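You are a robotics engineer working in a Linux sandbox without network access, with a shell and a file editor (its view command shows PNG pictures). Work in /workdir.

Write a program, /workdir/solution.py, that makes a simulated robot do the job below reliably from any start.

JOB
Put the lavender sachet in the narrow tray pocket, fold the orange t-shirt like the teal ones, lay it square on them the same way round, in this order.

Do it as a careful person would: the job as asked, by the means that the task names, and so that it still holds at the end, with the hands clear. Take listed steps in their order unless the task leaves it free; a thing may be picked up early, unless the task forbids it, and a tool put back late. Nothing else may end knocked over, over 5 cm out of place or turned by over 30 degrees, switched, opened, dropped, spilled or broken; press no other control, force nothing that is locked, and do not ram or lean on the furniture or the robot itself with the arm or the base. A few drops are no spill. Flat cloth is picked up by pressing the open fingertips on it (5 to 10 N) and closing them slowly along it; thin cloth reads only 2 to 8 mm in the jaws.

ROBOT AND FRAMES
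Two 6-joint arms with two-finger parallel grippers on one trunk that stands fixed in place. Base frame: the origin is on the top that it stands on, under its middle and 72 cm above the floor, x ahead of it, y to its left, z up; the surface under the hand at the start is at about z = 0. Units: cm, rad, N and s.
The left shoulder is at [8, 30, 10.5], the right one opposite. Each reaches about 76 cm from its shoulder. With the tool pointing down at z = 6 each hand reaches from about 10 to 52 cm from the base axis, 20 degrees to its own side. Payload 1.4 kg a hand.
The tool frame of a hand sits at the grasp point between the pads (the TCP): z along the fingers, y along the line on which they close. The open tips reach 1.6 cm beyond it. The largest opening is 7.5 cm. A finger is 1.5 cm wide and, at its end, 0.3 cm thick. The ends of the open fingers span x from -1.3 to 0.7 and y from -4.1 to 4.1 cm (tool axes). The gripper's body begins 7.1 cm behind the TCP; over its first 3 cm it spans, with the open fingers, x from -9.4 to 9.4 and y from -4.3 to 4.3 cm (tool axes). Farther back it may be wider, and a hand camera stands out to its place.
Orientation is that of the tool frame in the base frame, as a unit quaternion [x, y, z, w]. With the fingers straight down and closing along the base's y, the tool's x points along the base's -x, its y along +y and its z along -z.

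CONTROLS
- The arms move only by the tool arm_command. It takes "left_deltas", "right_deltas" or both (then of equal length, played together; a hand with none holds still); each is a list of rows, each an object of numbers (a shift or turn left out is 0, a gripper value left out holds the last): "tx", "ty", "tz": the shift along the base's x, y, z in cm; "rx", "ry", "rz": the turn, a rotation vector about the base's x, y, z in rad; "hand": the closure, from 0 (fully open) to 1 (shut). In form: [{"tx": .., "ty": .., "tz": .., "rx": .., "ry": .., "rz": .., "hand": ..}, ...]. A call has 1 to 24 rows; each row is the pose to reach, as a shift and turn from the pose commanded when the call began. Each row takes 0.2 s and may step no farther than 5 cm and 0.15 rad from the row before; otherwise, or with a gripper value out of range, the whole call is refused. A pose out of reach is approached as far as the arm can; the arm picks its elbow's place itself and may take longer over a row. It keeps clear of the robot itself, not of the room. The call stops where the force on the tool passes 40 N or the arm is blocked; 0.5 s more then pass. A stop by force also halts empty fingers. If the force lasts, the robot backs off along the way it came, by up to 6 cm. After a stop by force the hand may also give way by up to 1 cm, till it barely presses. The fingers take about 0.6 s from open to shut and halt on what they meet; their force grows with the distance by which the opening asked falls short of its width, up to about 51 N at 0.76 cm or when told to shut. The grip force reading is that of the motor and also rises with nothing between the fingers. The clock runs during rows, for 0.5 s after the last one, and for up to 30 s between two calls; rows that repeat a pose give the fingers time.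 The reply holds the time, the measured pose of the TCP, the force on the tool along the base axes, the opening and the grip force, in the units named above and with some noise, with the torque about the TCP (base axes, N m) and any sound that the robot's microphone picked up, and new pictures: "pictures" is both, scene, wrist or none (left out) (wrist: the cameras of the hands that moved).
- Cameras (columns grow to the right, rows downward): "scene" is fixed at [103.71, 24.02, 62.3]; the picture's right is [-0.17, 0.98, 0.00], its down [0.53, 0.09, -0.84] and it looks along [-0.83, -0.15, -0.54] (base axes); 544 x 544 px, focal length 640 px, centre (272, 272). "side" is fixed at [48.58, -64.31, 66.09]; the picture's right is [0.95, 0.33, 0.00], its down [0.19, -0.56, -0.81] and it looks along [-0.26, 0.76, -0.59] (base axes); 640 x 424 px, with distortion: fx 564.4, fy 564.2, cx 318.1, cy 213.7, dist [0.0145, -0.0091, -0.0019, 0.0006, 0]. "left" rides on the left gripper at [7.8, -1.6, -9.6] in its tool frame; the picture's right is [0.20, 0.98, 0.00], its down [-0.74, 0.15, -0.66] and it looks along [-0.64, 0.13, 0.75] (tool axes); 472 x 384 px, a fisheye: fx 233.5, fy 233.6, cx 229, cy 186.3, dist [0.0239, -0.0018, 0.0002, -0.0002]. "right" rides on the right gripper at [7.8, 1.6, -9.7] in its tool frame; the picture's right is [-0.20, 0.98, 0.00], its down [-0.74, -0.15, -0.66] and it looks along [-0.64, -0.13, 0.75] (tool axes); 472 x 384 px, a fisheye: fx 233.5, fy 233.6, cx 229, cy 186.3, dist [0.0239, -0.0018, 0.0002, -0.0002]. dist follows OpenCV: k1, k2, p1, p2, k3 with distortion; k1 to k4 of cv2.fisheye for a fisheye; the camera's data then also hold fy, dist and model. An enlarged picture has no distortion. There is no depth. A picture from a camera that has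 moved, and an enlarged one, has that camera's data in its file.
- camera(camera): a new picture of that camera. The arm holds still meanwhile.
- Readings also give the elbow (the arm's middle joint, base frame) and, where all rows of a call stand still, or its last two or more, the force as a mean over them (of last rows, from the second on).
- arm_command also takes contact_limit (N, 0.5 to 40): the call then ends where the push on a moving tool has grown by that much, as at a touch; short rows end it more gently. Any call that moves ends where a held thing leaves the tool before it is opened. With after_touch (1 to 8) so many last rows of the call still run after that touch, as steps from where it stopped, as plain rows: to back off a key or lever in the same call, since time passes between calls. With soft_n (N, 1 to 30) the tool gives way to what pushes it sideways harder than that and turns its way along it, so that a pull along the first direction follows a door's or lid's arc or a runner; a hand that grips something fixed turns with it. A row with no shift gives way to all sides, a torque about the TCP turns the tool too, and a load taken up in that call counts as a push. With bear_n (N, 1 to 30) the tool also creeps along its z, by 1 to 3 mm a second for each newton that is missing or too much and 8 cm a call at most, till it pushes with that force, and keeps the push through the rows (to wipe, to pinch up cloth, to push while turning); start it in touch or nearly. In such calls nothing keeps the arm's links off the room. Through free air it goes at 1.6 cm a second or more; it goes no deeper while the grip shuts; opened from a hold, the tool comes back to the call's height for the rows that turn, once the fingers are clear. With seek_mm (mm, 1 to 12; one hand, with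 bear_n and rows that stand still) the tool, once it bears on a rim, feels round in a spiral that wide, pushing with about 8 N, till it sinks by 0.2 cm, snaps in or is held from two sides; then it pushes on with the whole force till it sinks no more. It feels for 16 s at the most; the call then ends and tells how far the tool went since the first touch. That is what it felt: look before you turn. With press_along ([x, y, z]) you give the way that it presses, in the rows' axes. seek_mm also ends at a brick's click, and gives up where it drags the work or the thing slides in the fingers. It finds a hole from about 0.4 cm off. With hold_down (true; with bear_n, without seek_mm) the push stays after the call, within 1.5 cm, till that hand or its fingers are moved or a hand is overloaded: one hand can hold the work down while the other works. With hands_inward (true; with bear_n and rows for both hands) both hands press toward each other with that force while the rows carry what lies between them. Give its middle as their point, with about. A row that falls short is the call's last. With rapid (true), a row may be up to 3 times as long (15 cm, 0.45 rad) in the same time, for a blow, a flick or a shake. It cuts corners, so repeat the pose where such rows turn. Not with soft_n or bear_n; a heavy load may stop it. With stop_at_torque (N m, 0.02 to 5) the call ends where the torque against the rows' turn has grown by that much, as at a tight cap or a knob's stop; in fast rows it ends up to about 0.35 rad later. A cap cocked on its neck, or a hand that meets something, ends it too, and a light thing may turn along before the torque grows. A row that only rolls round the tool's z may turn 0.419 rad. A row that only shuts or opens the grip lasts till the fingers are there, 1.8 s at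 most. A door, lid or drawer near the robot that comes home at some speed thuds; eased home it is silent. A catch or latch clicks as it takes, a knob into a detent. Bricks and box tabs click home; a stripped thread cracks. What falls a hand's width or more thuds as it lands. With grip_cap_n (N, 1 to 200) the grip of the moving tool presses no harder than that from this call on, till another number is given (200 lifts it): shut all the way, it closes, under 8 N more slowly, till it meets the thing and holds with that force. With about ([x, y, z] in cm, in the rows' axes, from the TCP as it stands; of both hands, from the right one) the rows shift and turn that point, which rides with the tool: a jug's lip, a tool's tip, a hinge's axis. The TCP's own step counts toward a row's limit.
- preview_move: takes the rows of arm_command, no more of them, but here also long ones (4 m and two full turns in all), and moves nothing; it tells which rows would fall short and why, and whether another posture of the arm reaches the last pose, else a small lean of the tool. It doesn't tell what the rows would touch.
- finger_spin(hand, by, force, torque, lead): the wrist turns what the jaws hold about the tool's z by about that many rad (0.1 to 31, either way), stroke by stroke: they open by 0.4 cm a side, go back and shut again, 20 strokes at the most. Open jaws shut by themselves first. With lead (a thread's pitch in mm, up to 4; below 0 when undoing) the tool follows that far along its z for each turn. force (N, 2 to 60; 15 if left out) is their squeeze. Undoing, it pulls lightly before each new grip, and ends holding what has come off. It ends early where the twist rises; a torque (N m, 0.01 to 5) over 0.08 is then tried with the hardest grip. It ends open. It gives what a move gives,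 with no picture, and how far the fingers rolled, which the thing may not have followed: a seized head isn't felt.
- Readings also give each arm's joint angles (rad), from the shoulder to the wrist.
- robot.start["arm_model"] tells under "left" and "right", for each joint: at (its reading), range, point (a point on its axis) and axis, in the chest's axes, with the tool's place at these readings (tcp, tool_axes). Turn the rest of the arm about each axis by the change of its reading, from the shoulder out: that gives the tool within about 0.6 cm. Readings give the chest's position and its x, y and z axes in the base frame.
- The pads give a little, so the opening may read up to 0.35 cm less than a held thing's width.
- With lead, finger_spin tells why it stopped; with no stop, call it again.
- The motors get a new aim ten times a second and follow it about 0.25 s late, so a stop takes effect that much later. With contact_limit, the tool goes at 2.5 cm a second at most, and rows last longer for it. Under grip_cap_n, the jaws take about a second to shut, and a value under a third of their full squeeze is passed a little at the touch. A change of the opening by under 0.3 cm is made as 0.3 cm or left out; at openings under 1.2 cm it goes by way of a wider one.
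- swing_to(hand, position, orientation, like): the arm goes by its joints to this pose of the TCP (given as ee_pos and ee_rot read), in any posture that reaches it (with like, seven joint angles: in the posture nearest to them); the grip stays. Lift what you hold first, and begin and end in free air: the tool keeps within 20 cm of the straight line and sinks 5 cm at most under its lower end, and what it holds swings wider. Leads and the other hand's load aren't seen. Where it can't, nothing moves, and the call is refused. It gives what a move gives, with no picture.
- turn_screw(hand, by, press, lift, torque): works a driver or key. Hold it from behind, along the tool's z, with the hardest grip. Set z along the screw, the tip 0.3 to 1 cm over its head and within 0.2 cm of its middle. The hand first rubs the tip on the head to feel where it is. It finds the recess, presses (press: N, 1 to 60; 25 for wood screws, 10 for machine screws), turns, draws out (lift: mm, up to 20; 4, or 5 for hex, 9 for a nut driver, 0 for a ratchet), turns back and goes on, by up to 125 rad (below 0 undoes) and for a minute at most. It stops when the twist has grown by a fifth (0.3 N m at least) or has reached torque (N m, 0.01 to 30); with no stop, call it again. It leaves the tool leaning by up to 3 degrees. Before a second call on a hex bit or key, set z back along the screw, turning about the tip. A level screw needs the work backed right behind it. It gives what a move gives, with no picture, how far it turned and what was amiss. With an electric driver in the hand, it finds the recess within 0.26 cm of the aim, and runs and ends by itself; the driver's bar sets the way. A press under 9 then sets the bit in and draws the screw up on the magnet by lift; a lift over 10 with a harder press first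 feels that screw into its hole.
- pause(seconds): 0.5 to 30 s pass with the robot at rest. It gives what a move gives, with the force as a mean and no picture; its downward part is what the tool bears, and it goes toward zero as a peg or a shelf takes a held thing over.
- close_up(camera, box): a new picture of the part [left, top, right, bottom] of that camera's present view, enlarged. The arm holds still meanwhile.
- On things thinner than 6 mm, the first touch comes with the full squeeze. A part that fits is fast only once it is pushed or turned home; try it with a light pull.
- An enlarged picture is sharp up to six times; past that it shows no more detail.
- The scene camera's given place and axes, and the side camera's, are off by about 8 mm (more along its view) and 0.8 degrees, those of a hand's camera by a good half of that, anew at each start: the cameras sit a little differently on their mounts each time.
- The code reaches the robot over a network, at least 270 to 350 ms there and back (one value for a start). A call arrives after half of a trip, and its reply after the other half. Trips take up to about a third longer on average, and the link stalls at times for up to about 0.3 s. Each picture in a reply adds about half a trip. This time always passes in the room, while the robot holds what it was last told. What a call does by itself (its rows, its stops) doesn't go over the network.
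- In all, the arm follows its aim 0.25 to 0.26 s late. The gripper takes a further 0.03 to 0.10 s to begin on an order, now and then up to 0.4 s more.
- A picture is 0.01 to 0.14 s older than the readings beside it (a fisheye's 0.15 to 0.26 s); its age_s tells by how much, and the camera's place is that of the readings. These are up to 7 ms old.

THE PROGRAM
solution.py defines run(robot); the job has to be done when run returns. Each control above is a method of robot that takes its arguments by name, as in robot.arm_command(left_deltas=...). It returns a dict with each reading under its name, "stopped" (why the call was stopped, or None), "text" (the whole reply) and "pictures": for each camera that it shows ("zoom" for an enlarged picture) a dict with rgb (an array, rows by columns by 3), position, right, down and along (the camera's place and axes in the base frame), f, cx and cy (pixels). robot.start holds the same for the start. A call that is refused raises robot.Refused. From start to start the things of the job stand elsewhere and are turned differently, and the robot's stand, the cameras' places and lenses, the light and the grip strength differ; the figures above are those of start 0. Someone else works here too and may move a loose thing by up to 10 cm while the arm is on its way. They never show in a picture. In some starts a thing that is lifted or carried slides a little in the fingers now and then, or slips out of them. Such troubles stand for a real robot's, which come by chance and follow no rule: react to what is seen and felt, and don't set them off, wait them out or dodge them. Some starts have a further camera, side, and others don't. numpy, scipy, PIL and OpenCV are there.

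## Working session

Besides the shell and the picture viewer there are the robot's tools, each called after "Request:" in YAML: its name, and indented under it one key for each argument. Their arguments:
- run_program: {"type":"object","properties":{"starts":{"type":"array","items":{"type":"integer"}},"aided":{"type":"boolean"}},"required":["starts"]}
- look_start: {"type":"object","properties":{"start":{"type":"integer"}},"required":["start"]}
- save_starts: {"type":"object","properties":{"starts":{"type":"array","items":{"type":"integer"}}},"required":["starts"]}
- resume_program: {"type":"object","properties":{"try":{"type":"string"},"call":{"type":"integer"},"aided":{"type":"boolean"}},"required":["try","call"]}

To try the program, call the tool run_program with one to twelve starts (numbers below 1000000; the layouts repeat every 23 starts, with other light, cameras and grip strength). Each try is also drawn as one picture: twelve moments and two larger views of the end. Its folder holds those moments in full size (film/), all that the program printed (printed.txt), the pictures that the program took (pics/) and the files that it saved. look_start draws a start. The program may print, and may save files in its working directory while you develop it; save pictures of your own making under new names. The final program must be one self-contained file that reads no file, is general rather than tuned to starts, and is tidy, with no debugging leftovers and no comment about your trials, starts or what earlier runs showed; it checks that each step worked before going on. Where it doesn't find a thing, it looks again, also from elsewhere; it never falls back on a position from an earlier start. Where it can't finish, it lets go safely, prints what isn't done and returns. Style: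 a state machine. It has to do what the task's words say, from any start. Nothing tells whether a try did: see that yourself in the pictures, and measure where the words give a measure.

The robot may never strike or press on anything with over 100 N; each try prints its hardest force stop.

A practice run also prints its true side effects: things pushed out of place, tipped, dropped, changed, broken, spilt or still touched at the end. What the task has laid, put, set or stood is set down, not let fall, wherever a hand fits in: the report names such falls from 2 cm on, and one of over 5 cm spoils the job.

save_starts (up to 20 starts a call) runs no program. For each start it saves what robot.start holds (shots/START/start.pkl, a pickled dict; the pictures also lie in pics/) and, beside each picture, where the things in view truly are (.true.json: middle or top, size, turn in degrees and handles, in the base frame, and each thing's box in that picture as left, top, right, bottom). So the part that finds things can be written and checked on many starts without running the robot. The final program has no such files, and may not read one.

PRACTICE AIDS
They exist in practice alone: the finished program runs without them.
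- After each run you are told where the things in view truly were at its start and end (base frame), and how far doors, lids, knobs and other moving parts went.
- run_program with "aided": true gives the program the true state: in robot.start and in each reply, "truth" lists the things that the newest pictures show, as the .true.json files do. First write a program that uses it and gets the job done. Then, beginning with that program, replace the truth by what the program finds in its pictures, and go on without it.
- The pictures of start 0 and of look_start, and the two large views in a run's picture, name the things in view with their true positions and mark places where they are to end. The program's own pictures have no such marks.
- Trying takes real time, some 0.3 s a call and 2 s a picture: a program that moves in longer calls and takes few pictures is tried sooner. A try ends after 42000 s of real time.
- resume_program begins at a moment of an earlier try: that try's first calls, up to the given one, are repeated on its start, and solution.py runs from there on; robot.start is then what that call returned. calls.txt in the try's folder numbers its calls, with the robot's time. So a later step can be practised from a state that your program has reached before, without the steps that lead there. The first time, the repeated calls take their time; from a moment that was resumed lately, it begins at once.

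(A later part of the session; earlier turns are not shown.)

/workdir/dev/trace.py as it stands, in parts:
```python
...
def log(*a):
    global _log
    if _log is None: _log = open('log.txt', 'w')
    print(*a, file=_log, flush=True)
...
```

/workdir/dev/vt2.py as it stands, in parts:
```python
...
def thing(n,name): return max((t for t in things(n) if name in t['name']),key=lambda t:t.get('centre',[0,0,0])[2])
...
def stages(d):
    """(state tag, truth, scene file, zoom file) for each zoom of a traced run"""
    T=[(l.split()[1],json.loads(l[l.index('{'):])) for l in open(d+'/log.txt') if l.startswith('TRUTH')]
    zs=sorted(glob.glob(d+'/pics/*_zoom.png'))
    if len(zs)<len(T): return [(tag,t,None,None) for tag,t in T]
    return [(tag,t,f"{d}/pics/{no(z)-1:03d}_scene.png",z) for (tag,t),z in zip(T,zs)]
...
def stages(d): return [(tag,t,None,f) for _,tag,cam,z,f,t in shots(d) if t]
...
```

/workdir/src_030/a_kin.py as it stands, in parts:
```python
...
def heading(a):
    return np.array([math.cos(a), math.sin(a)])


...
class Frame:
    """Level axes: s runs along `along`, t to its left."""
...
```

View /tmp/a.png

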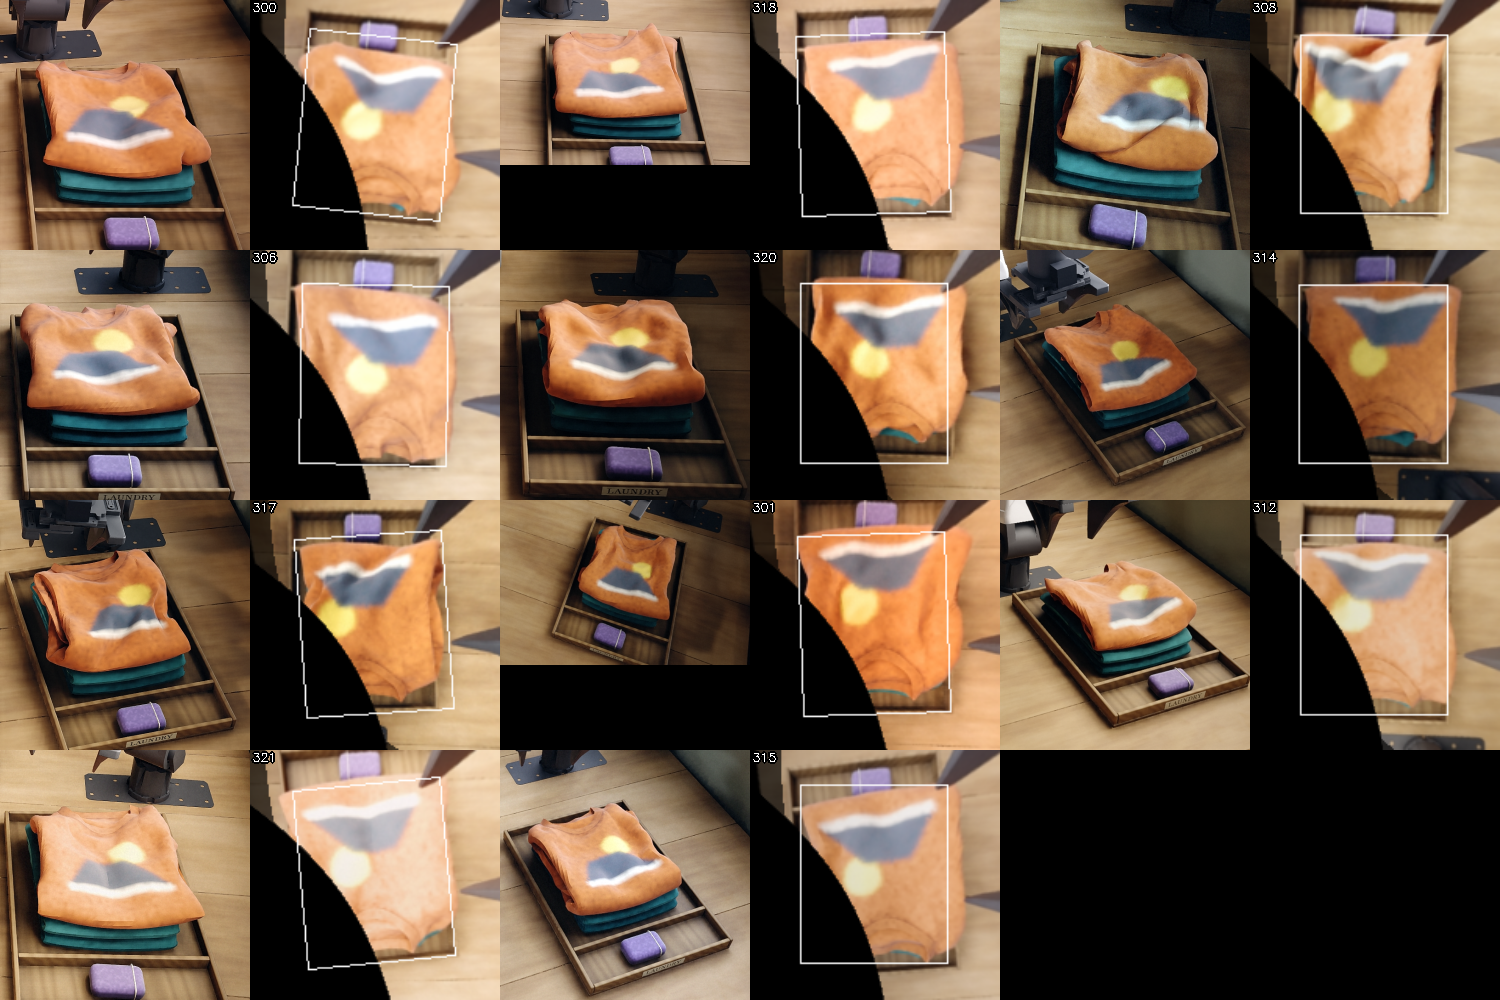

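View /workdir/runs/030_start299/film.png

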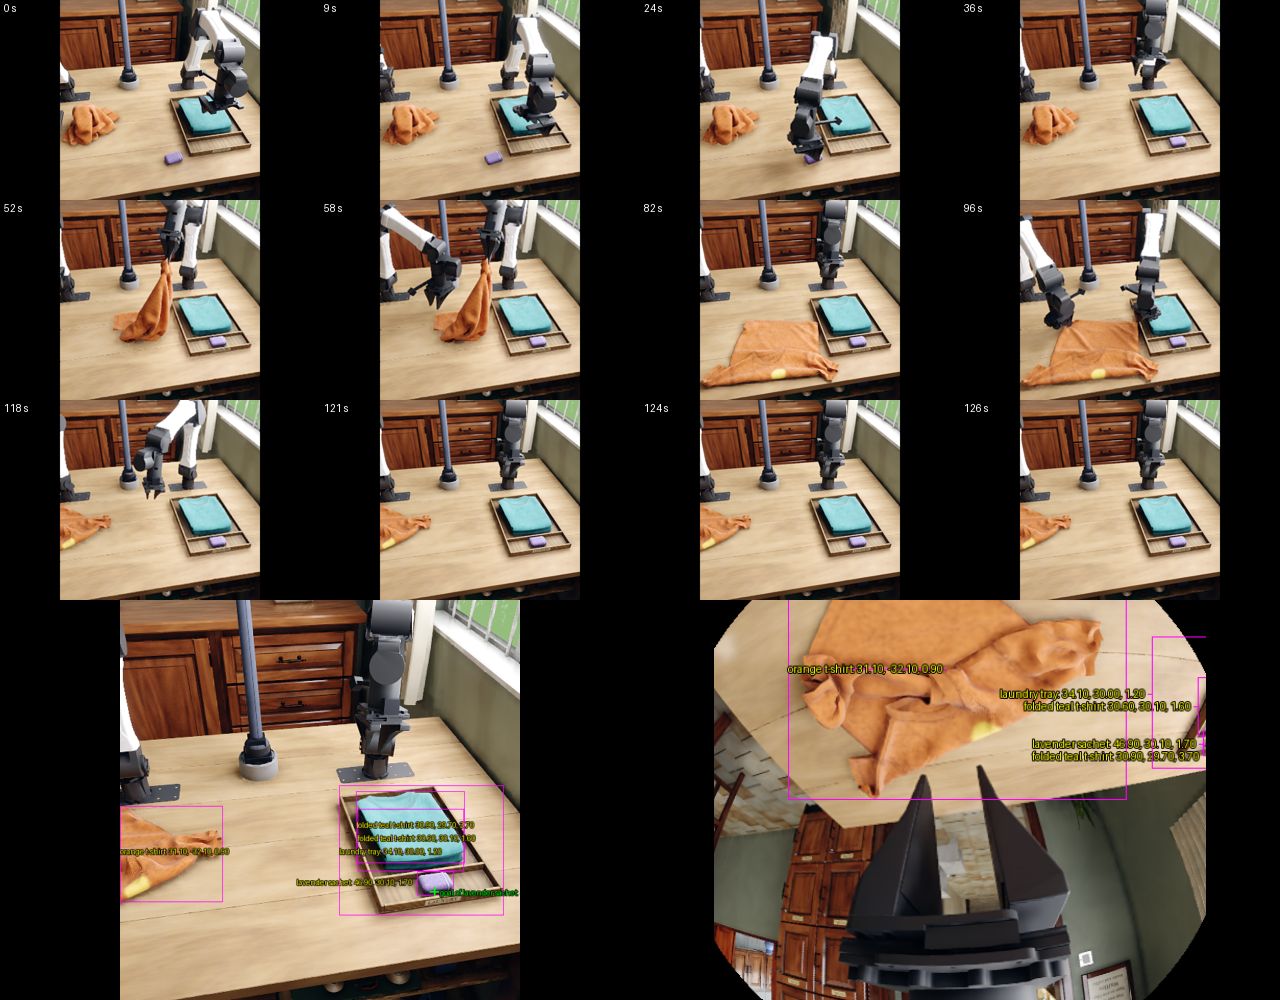

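```bash
cd /workdir && grep -vE "^END|PIC" runs/030_start299/log.txt | cut -c1-250 | sed -n '1,200p' | grep -nE "STATE|GRIP|CAL|PILE|EDGE|FAULT|TROUBLE|CAMERA|TRUTH spread_by_hem" | head -50; sed -n '/STATE spread_by_hem/,/STATE check_flat/p' runs/030_start299/log.txt | cut -c1-330 | head -40; ls runs/030_start299/pics | tr '\n' ' '
```

```text
2:CAMERA scene
3:STATE survey frame None
5:  PILE err s -0.1 t 0.5 yaw 0.2 pocket -0.1
7:  PILE err s -0.9 t 0.4 yaw 0.2 pocket -0.9
8:  CAL [42.3, 30.6] moved [-0.9, -0.1] w 1.0 
11:STATE stow_sachet frame None
15:  CAL [49.7, 12.0] moved [1.4, 1.0] w 0.5 
21:STATE check_sachet frame None
23:  EDGE 60.6
24:STATE take_first_sleeve frame None
27:  GRIP left [24.8, -6.5] moved [2.3, 0.1] corner2 scene_err [-2.6, 1.3] wrist_err [-0.3, 1.4] yaw -157 z [0.0, 0.0, -1.0]
30:STATE spread_by_sleeves frame None
33:  GRIP right [22.7, -6.9] moved [0.8, 1.5] corner3 scene_err [-0.6, -1.8] wrist_err [0.3, -0.3] yaw 136 z [0.0, -0.0, -1.0]
38:STATE spread_by_hem frame None
40:TRUTH spread_by_hem 81.7 29 {"name": "orange t-shirt", "centre": [47.3, -1.4, 0.7], "corners": [[26.8, -11.9, 1.2], [54.1, -25.9, 1.2], [60.5, 16.0, 0.3], [33.4, 17.9, 0.2]], "top_z": 3.1, "own_corners": [[26.7, -11.5, 0.2], [33.4, 17.9, 0.2], [55.8,
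42:  GRIP left [33.5, 18.3] moved [2.6, 0.6] corner1 scene_err [-2.5, -0.2] wrist_err [0.1, 0.4] yaw 14 z [-0.0, -0.0, -1.0]
43:  GRIP right [27.0, -11.7] moved [2.6, 0.5] corner0 scene_err [-2.4, -0.8] wrist_err [0.3, -0.2] yaw -39 z [-0.0, 0.0, -1.0]
46:  GRIP left [33.2, 18.5] moved [-0.2, 0.2] corner1 scene_err [0.3, 0.5] wrist_err [0.0, 0.7] yaw 14 z [-0.0, -0.0, -1.0]
49:  GRIP left [33.2, 18.2] moved [-0.1, -0.2] corner1 scene_err [0.0, 0.7] wrist_err [-0.0, 0.4] yaw 14 z [-0.0, -0.0, -1.0]
51:TROUBLE spread_by_hem the fingers close on nothing
52:  FAULT stopped in row 2 (left hand): the force on the tool passed its limit at 40 N (the readings are from after the stop); the commanded pose is now the measured one | time_s: 103.7 left_ee_pos: [33.9, 13.7, 1.91] left_ee_rot: [-0.114, 0.993, 0.029
54:STATE check_flat frame None
57:TROUBLE check_flat the shirt's sides don't show
62:STATE spread_by_hem frame None
63:TRUTH spread_by_hem 119.2 45 {"name": "orange t-shirt", "centre": [31.1, -32.1, 0.9], "corners": [[11.4, -31.7, 0.2], [23.8, -46.8, 0.3], [47.5, -46.6, 2.7], [30.9, -10.5, 1.0]], "top_z": 5.2, "own_corners": [[24.4, -44.7, 3.6], [11.5, -31.9, 1.3], [
64:TROUBLE spread_by_hem the right hand cannot work at [ 13.6 -35.5  -0.5]
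65:STATE check_flat frame None
67:TROUBLE check_flat the shirt's sides don't show
68:STATE spread_by_hem frame None
69:TRUTH spread_by_hem 119.2 49 {"name": "orange t-shirt", "centre": [31.1, -32.1, 0.9], "corners": [[11.4, -31.7, 0.2], [23.8, -46.8, 0.3], [47.5, -46.6, 2.7], [30.9, -10.5, 1.0]], "top_z": 5.2, "own_corners": [[24.4, -44.7, 3.6], [11.5, -31.9, 1.3], [
70:TROUBLE spread_by_hem the right hand cannot work at [ 13.3 -35.6  -0.5]
71:STATE check_flat frame None
73:TROUBLE check_flat the shirt's sides don't show
74:STATE spread_by_hem frame None
75:TRUTH spread_by_hem 119.2 53 {"name": "orange t-shirt", "centre": [31.1, -32.1, 0.9], "corners": [[11.4, -31.7, 0.2], [23.8, -46.8, 0.3], [47.5, -46.6, 2.7], [30.9, -10.5, 1.0]], "top_z": 5.2, "own_corners": [[24.4, -44.7, 3.6], [11.5, -31.9, 1.3], [
76:TROUBLE spread_by_hem the right hand cannot work at [ 13.3 -35.6  -0.5]
77:STATE check_flat frame None
79:TROUBLE check_flat the shirt's sides don't show
STATE spread_by_hem frame None
[81.7 real 7] n7 gap31.3 l cmd[26.0, 22.3, 19.0] at[25.9, 22.5, 18.9] Fz0.8 w2.85 r cmd[26.0, -29.7, 19.0] at[26.4, -29.7, 19.2] Fz2.7 w2.76 
  PIC 28 spread_by_hem scene scene
  PIC 29 spread_by_hem scene zoom
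TRUTH spread_by_hem 81.7 29 {"name": "orange t-shirt", "centre": [47.3, -1.4, 0.7], "corners": [[26.8, -11.9, 1.2], [54.1, -25.9, 1.2], [60.5, 16.0, 0.3], [33.4, 17.9, 0.2]], "top_z": 3.1, "own_corners": [[26.7, -11.5, 0.2], [33.4, 17.9, 0.2], [55.8, 17.6, 1.3], [54.3, -23.8, 1.6]], "lies_open": 0.67, "neck": [45.5, -3.5, 1.6]}
  PIC 30 spread_by_hem - right left
[85.7 real 9] n9 gap14.8 l cmd[31.9, 16.3, 4.8] at[31.8, 16.1, 5.0] Fz0.0 w3.81 r cmd[25.8, -11.4, 4.8] at[26.0, -11.7, 5.3] Fz2.4 w4.08 right/left
  GRIP left [33.5, 18.3] moved [2.6, 0.6] corner1 scene_err [-2.5, -0.2] wrist_err [0.1, 0.4] yaw 14 z [-0.0, -0.0, -1.0]
  GRIP right [27.0, -11.7] moved [2.6, 0.5] corner0 scene_err [-2.4, -0.8] wrist_err [0.3, -0.2] yaw -39 z [-0.0, 0.0, -1.0]
[90.7 real 93] n13 gap14.8 l cmd[34.5, 16.9, -0.9] at[32.7, 18.4, 2.5] Fz19.8 w0.0 r cmd[28.5, -10.9, -0.9] at[29.3, -10.1, 0.2] Fz6.6 w0.33 
  PIC 32 spread_by_hem - left
[92.9 real 64] n7 gap14.9 l cmd[34.5, 16.9, 4.8] at[34.4, 16.8, 4.5] Fz-1.1 w3.96 left
  GRIP left [33.2, 18.5] moved [-0.2, 0.2] corner1 scene_err [0.3, 0.5] wrist_err [0.0, 0.7] yaw 14 z [-0.0, -0.0, -1.0]
[96.5 real 96] n13 gap15.0 l cmd[34.2, 17.1, -0.9] at[33.7, 18.4, 2.4] Fz19.3 w0.0 
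  PIC 34 spread_by_hem - left
[98.7 real 67] n7 gap15.0 l cmd[34.2, 17.1, 4.8] at[33.8, 17.2, 4.5] Fz-1.4 w3.99 left
  GRIP left [33.2, 18.2] moved [-0.1, -0.2] corner1 scene_err [0.0, 0.7] wrist_err [-0.0, 0.4] yaw 14 z [-0.0, -0.0, -1.0]
[102.4 real 93] n13 gap14.7 l cmd[34.2, 16.8, -0.9] at[33.6, 18.5, 2.4] Fz21.5 w0.0 
TROUBLE spread_by_hem the fingers close on nothing
  FAULT stopped in row 2 (left hand): the force on the tool passed its limit at 40 N (the readings are from after the stop); the commanded pose is now the measured one | time_s: 103.7 left_ee_pos: [33.9, 13.7, 1.91] left_ee_rot: [-0.114, 0.993, 0.029, 0.004] left_force: [2.1, -0.5, 1.6] left_ft_torque: [-0.09, -0.04, 0.03] left_
[103.7 real 32] n2 gap14.7 l cmd[34.2, 8.3, -0.9] at[33.9, 13.8, 0.3] Fz1.6 w0.0 r cmd[28.5, -19.4, -0.9] at[29.3, -14.1, 0.3] Fz-1.0 w0.33 
STATE check_flat frame None
STATE spread_by_hem frame None
  PIC 44 spread_by_hem scene scene
  PIC 45 spread_by_hem scene zoom
TRUTH spread_by_hem 119.2 45 {"name": "orange t-shirt", "centre": [31.1, -32.1, 0.9], "corners": [[11.4, -31.7, 0.2], [23.8, -46.8, 0.3], [47.5, -46.6, 2.7], [30.9, -10.5, 1.0]], "top_z": 5.2, "own_corners": [[24.4, -44.7, 3.6], [11.5, -31.9, 1.3], [25.5, -12.5, 1.2], [46.0, -46.6, 1.6]], "lies_open": 0.51, "neck": [30.2, -32.8,
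TROUBLE spread_by_hem the right hand cannot work at [ 13.6 -35.5  -0.5]
STATE check_flat frame None
STATE spread_by_hem frame None
  PIC 48 spread_by_hem scene scene
  PIC 49 spread_by_hem scene zoom
TRUTH spread_by_hem 119.2 49 {"name": "orange t-shirt", "centre": [31.1, -32.1, 0.9], "corners": [[11.4, -31.7, 0.2], [23.8, -46.8, 0.3], [47.5, -46.6, 2.7], [30.9, -10.5, 1.0]], "top_z": 5.2, "own_corners": [[24.4, -44.7, 3.6], [11.5, -31.9, 1.3], [25.5, -12.5, 1.2], [46.0, -46.6, 1.6]], "lies_open": 0.51, "neck": [30.2, -32.8,
TROUBLE spread_by_hem the right hand cannot work at [ 13.3 -35.6  -0.5]
STATE check_flat frame None
STATE spread_by_hem frame None
  PIC 52 spread_by_hem scene scene
  PIC 53 spread_by_hem scene zoom
TRUTH spread_by_hem 119.2 53 {"name": "orange t-shirt", "centre": [31.1, -32.1, 0.9], "corners": [[11.4, -31.7, 0.2], [23.8, -46.8, 0.3], [47.5, -46.6, 2.7], [30.9, -10.5, 1.0]], "top_z": 5.2, "own_corners": [[24.4, -44.7, 3.6], [11.5, -31.9, 1.3], [25.5, -12.5, 1.2], [46.0, -46.6, 1.6]], "lies_open": 0.51, "neck": [30.2, -32.8,
TROUBLE spread_by_hem the right hand cannot work at [ 13.3 -35.6  -0.5]
STATE check_flat frame None
000_left.json 000_left.png 000_right.json 000_right.png 000_scene.json 000_scene.png 000_side.json 000_side.png 002_scene.json 002_scene.png 003_left.json 003_left.png 004_left.json 004_left.png 007_scene.json 007_scene.png 008_left.json 008_left.png 009_left.json 009_left.png 017_left.json 017_left.png 020_scene.json 020_scene.png 021_zoom.json 021_zoom.png 022_left.json 022_left.png 027_scene.json 027_scene.png 028_zoom.json 028_zoom.png 029_right.json 029_right.png 038_scene.json 038_scene.png 039_zoom.json 039_zoom.png 040_left.json 040_left.png 040_right.json 040_right.png 043_left.json 043_left.png 046_left.json 046_left.png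 051_scene.json 051_scene.png 052_zoom.json 052_zoom.png 058_scene.json 058_scene.png 059_zoom.json 059_zoom.png 060_scene.json 060_scene.png 061_zoom.json 061_zoom.png 062_scene.json 062_scene.png 063_zoom.json 063_zoom.png 064_scene.json 064_scene.png 065_zoom.json 065_zoom.png 066_scene.json 066_scene.png 067_zoom.json 067_zoom.png 068_scene.json 068_scene.png 069_zoom.json 069_zoom.png 
```

```bash
cd /workdir && python - <<'E'
exec(open('/workdir/dev/vt2.py').read())
for run in ('024','025','027','028','029','030'):
  out=[]
  for d in sorted(glob.glob(f'runs/{run}_start*')):
    if not os.path.exists(d+'/log.txt'): continue
    n=int(d.split('start')[1]); st=stages(d); f=[x[1] for x in st if x[0]=='spread_by_hem']
    if not f: continue
    t=thing(n,'laundry tray'); T=Frame(t['centre'][:2],heading(math.radians(t['yaw']-90))); c=np.array(f[0]['own_corners'])[:2,:2]
    out.append(f"{n}:{-T.t(c[1])-12:.1f}/{c[1,0]-c[0,0]:+.0f}")
  print(run,' '.join(out))
E
grep -n "ARC\|STEEP" src_027/d_job.py src_025/d_job.py dev/v027.py dev/v025.py dev/v028.py dev/v024.py; sed -n '/def swing_over/,/def carry/p' src_027/d_job.py; grep DRAW runs/030*/log.txt | cut -c1-80
```

```text
024 111:7.7/+6 114:8.7/+0 127:6.9/+5 147:3.6/+3 15:11.8/+4 18:2.4/+5 19:6.6/+6 2:7.2/+2 21:8.8/-1 3:2.3/+6 7:4.2/+6 9:3.4/+3
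025 111:8.9/+4 127:6.2/+5 147:3.7/+4 15:11.4/+4 18:3.0/+7 19:6.9/+5 2:8.9/+0 21:6.1/+3 3:4.1/+4 7:2.7/+5 9:3.0/+5
027 0:1.7/+7 10:4.4/+6 114:7.9/-1 127:7.3/+5 13:5.2/+6 15:11.7/+5 16:5.6/+2 19:7.1/+5 2:7.9/-0 21:5.9/+2 5:4.4/+3 7:5.0/+5
028 0:0.9/+7 1:3.6/+5 114:8.6/+0 15:11.4/+6 16:5.5/+2 18:3.8/+6 19:8.6/+4 2:8.2/-0 21:7.1/+2 5:3.4/+4 7:5.0/+3 9:3.2/+3
029 0:1.5/+6 1:2.7/+6 11:3.5/+5 12:6.3/+5 13:4.3/+7 18:3.0/+4 19:8.0/+5 2:8.9/+1 21:8.7/+3 5:2.1/+7 7:5.9/+4 9:1.6/+5
030 299:0.1/+7 300:4.5/+4 301:8.3/+1 306:5.0/+3 308:3.0/+4 312:5.7/+6 314:12.6/+4 315:7.2/+2 317:4.1/+5 318:7.7/+5 320:7.2/+2 321:10.6/-2
src_027/d_job.py:506:    OVERHANG, INNER, RELEASE, LEAN, ARC, PITCH, STEEP = 5.9, 3.6, 2.0, 0.1, 12.5, 0.35, 1
src_027/d_job.py:547:        self.swing_over({hand: (landings[hand], R[hand], self.ARC) for hand in HANDS}, count=8, stride=3.5)
src_027/d_job.py:605:                   step(end, hang - 5.5, top + 0.7 * hang), *((step(end, 3.5, top + 7, 1, self.PITCH), step(end, 0.9, top + 4.8, 2, self.PITCH)) if self.STEEP else
src_025/d_job.py:502:    OVERHANG, HELD, INNER, RELEASE, LEAN, MIRROR, ARC, PITCH = 5.9, 4.5, 3.6, 2.0, 0.1, 0.55, 11.5, 0.35
src_025/d_job.py:541:        self.swing_over({hand: (landings[hand], R[hand], self.ARC) for hand in HANDS}, count=8, stride=3.5)
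dev/v027.py:6:    job.STEEP = (1, 0)[v // 2 % 2]
dev/v027.py:7:    log('VARIANT pitch', job.PITCH, 'steep', job.STEEP)
dev/v025.py:6:    job.ARC = (11.5, 16.0)[v // 2 % 2]
dev/v025.py:7:    log('VARIANT mirror', job.MIRROR, 'arc', job.ARC)
dev/v028.py:5:    job.ARC = (4.5, 7.0)[v % 2]
dev/v028.py:7:    log('VARIANT arc', job.ARC, 'redo', job.REDO)
dev/v028.py:23:        if self.REDO: self.REDO = False; self.ARC = 11.5 - self.ARC; return self.unfold
    def swing_over(self, landings, count=6, stride=3.0):
        """Carries the hands in arcs to their landings, a dict of hand -> (position, orientation, height of the arc)."""
        steps = [{} for _ in range(count)]
        for hand, (p, R, height) in landings.items():
            start, R_start = at(self.arms.aim[hand][0], 0.2), self.arms.aim[hand][1]
            for step, f in zip(steps, np.arange(1, count + 1) / count):
                level = start + (p - start) * (1 - math.cos(f * math.pi)) / 2
                z = start[2] + f * (p[2] - start[2]) + height * math.sin(f * math.pi)
                step[hand] = To(at(level, z), turn(f * turn_between(R_start, R)) @ R_start)
        self.carry(*steps, stride=stride)

    def carry(self, *steps, **options):
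runs/030_start300/log.txt:  DRAW by 6.3 hem [22.0, 1.0] l [60.0, 9.5, 2.6] yaw-4
runs/030_start301/log.txt:  DRAW by 3.9 hem [22.0, -12.2] l [62.5, -7.3, 2.6] ya
runs/030_start306/log.txt:  DRAW by 6.4 hem [22.0, -11.9] l [61.8, -4.0, 2.6] ya
runs/030_start308/log.txt:  DRAW by 4.5 hem [22.0, -14.4] l [60.8, -8.4, 2.6] ya
runs/030_start312/log.txt:  DRAW by 8.6 hem [22.0, 2.1] l [59.7, 11.3, 2.6] yaw-
runs/030_start314/log.txt:  DRAW by 8.8 hem [22.0, 1.7] l [60.8, 7.6, 2.6] yaw-6
runs/030_start315/log.txt:  DRAW by 5.7 hem [22.0, -10.0] l [60.7, -5.2, 2.6] ya
runs/030_start317/log.txt:  DRAW by 7.8 hem [22.0, -10.1] l [60.8, -3.5, 2.6] ya
runs/030_start318/log.txt:  DRAW by 5.8 hem [22.0, 3.0] l [59.7, 10.9, 2.6] yaw-
runs/030_start320/log.txt:  DRAW by 2.9 hem [22.0, -14.5] l [61.1, -7.5, 2.6] ya
runs/030_start321/log.txt:  DRAW by 3.3 hem [22.0, -11.8] l [61.5, -6.0, 2.6] ya
```

```bash
cd /workdir && wc -l src/*.py && cat build.sh && cat dev/v030.py && ls
```

```text
  276 src/a_kin.py
  108 src/b_arms.py
  311 src/c_see.py
  691 src/d_job.py
 1386 total
#!/bin/bash
# build.sh [extra dev files]: no arguments = the final program
cd /workdir && cat src/a_kin.py src/b_arms.py src/c_see.py src/d_job.py "$@" > solution.py

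ORDER = [0, 1, 19, 9, 7, 21, 15, 18, 2, 13, 22, 16]
def variants(job, n):
    v = ORDER.index(n % 23) if n % 23 in ORDER else n
    job.OVERHANG = (7.3, 8.3)[v % 2]
    job.ARC = (10.5, 12.5)[v // 2 % 2]
    log('VARIANT over', job.OVERHANG, 'arc', job.ARC)
_move = Arms.move
def move(self, *steps, **k):
    job = DEV.get('job')
    _move(self, *steps, **k)
    if DEV.get('state') == 'fold_in_half' and len(steps) == 8:
        log('  LAND', *(f'{h[0]} {r1(self.aim[h][0])} {att(self.aim[h][1])}' for h in HANDS))
Arms.move = move

_draw = Job.draw_out
def draw_out(self, collar):
    before = self.shirt; f = _draw(self, collar); t = true('orange')
    log('  DRAW by', r1(before.s(f.origin) - collar + SHIRT_LENGTH), 'hem', r1(f.origin), *(f'{h[0]} {r1(self.arms.aim[h][0])} {att(self.arms.aim[h][1])}' for h in HANDS)); return f
Job.draw_out = draw_out

_fold_sides = Job.fold_sides
def fold_sides(self):
    state = _fold_sides(self)
    if state == self.fold_in_half:
        DEV['tag'] = 'strip'; self.arms.move({'left': To(at(self.shirt.point(22), 17), tool(angle(self.shirt.along) - 1.3), WIDE_OPEN)}, look=True); DEV['tag'] = None
    return state
Job.fold_sides = fold_sides

_check_fold = Job.check_fold
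def check_fold(self):
    state = _check_fold(self)
    if state == self.stack:
        DEV['tag'] = 'top'; self.arms.move({'left': To(at(self.shirt.point(9), 15), tool(angle(self.shirt.along) - 1.3), WIDE_OPEN)}, look=True); DEV['tag'] = None
    return state
Job.check_fold = check_fold

_check_stack = Job.check_stack
def check_stack(self):
    _check_stack(self); self.park()
    box = [at(self.pile.point(s, t), z) for s in (-26, 5) for t in (-13, 13) for z in (0, 8)]
    film(self, 'end', box, self.eyes.fixed)
    t, s, t0 = true('teal'), true('orange'), DEV['teal0']; f = Frame(t['centre'][:2], heading(math.radians(t['yaw'] - 90))); q = np.array(s['corners'] + [s['neck']])[:, :2]
    log('RESULT end', 's', r1(f.s(q)), 't', r1(f.t(q)), 'top', s['top_z'], 'teal', r1(np.array(t['centre']) - t0['centre'])[:2], round(t['yaw'] - t0['yaw']))
Job.check_stack = check_stack
DEV['retrace'] = ('check_stack', 'check_fold', 'fold_sides')
LIMIT = 360
build.sh
chk.py
dev
fin.py
hf.py
hs.py
mont.py
pics
pk.py
pk2.py
prof.py
pull.py
runs
sf.py
sh.py
sheet.py
sheet2.py
shots
solution.py
src
src_014
src_015
src_016
src_017
src_018
src_021
src_024
src_025
src_027
src_028
src_029
src_030
start0
t_top.py
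top.py
```

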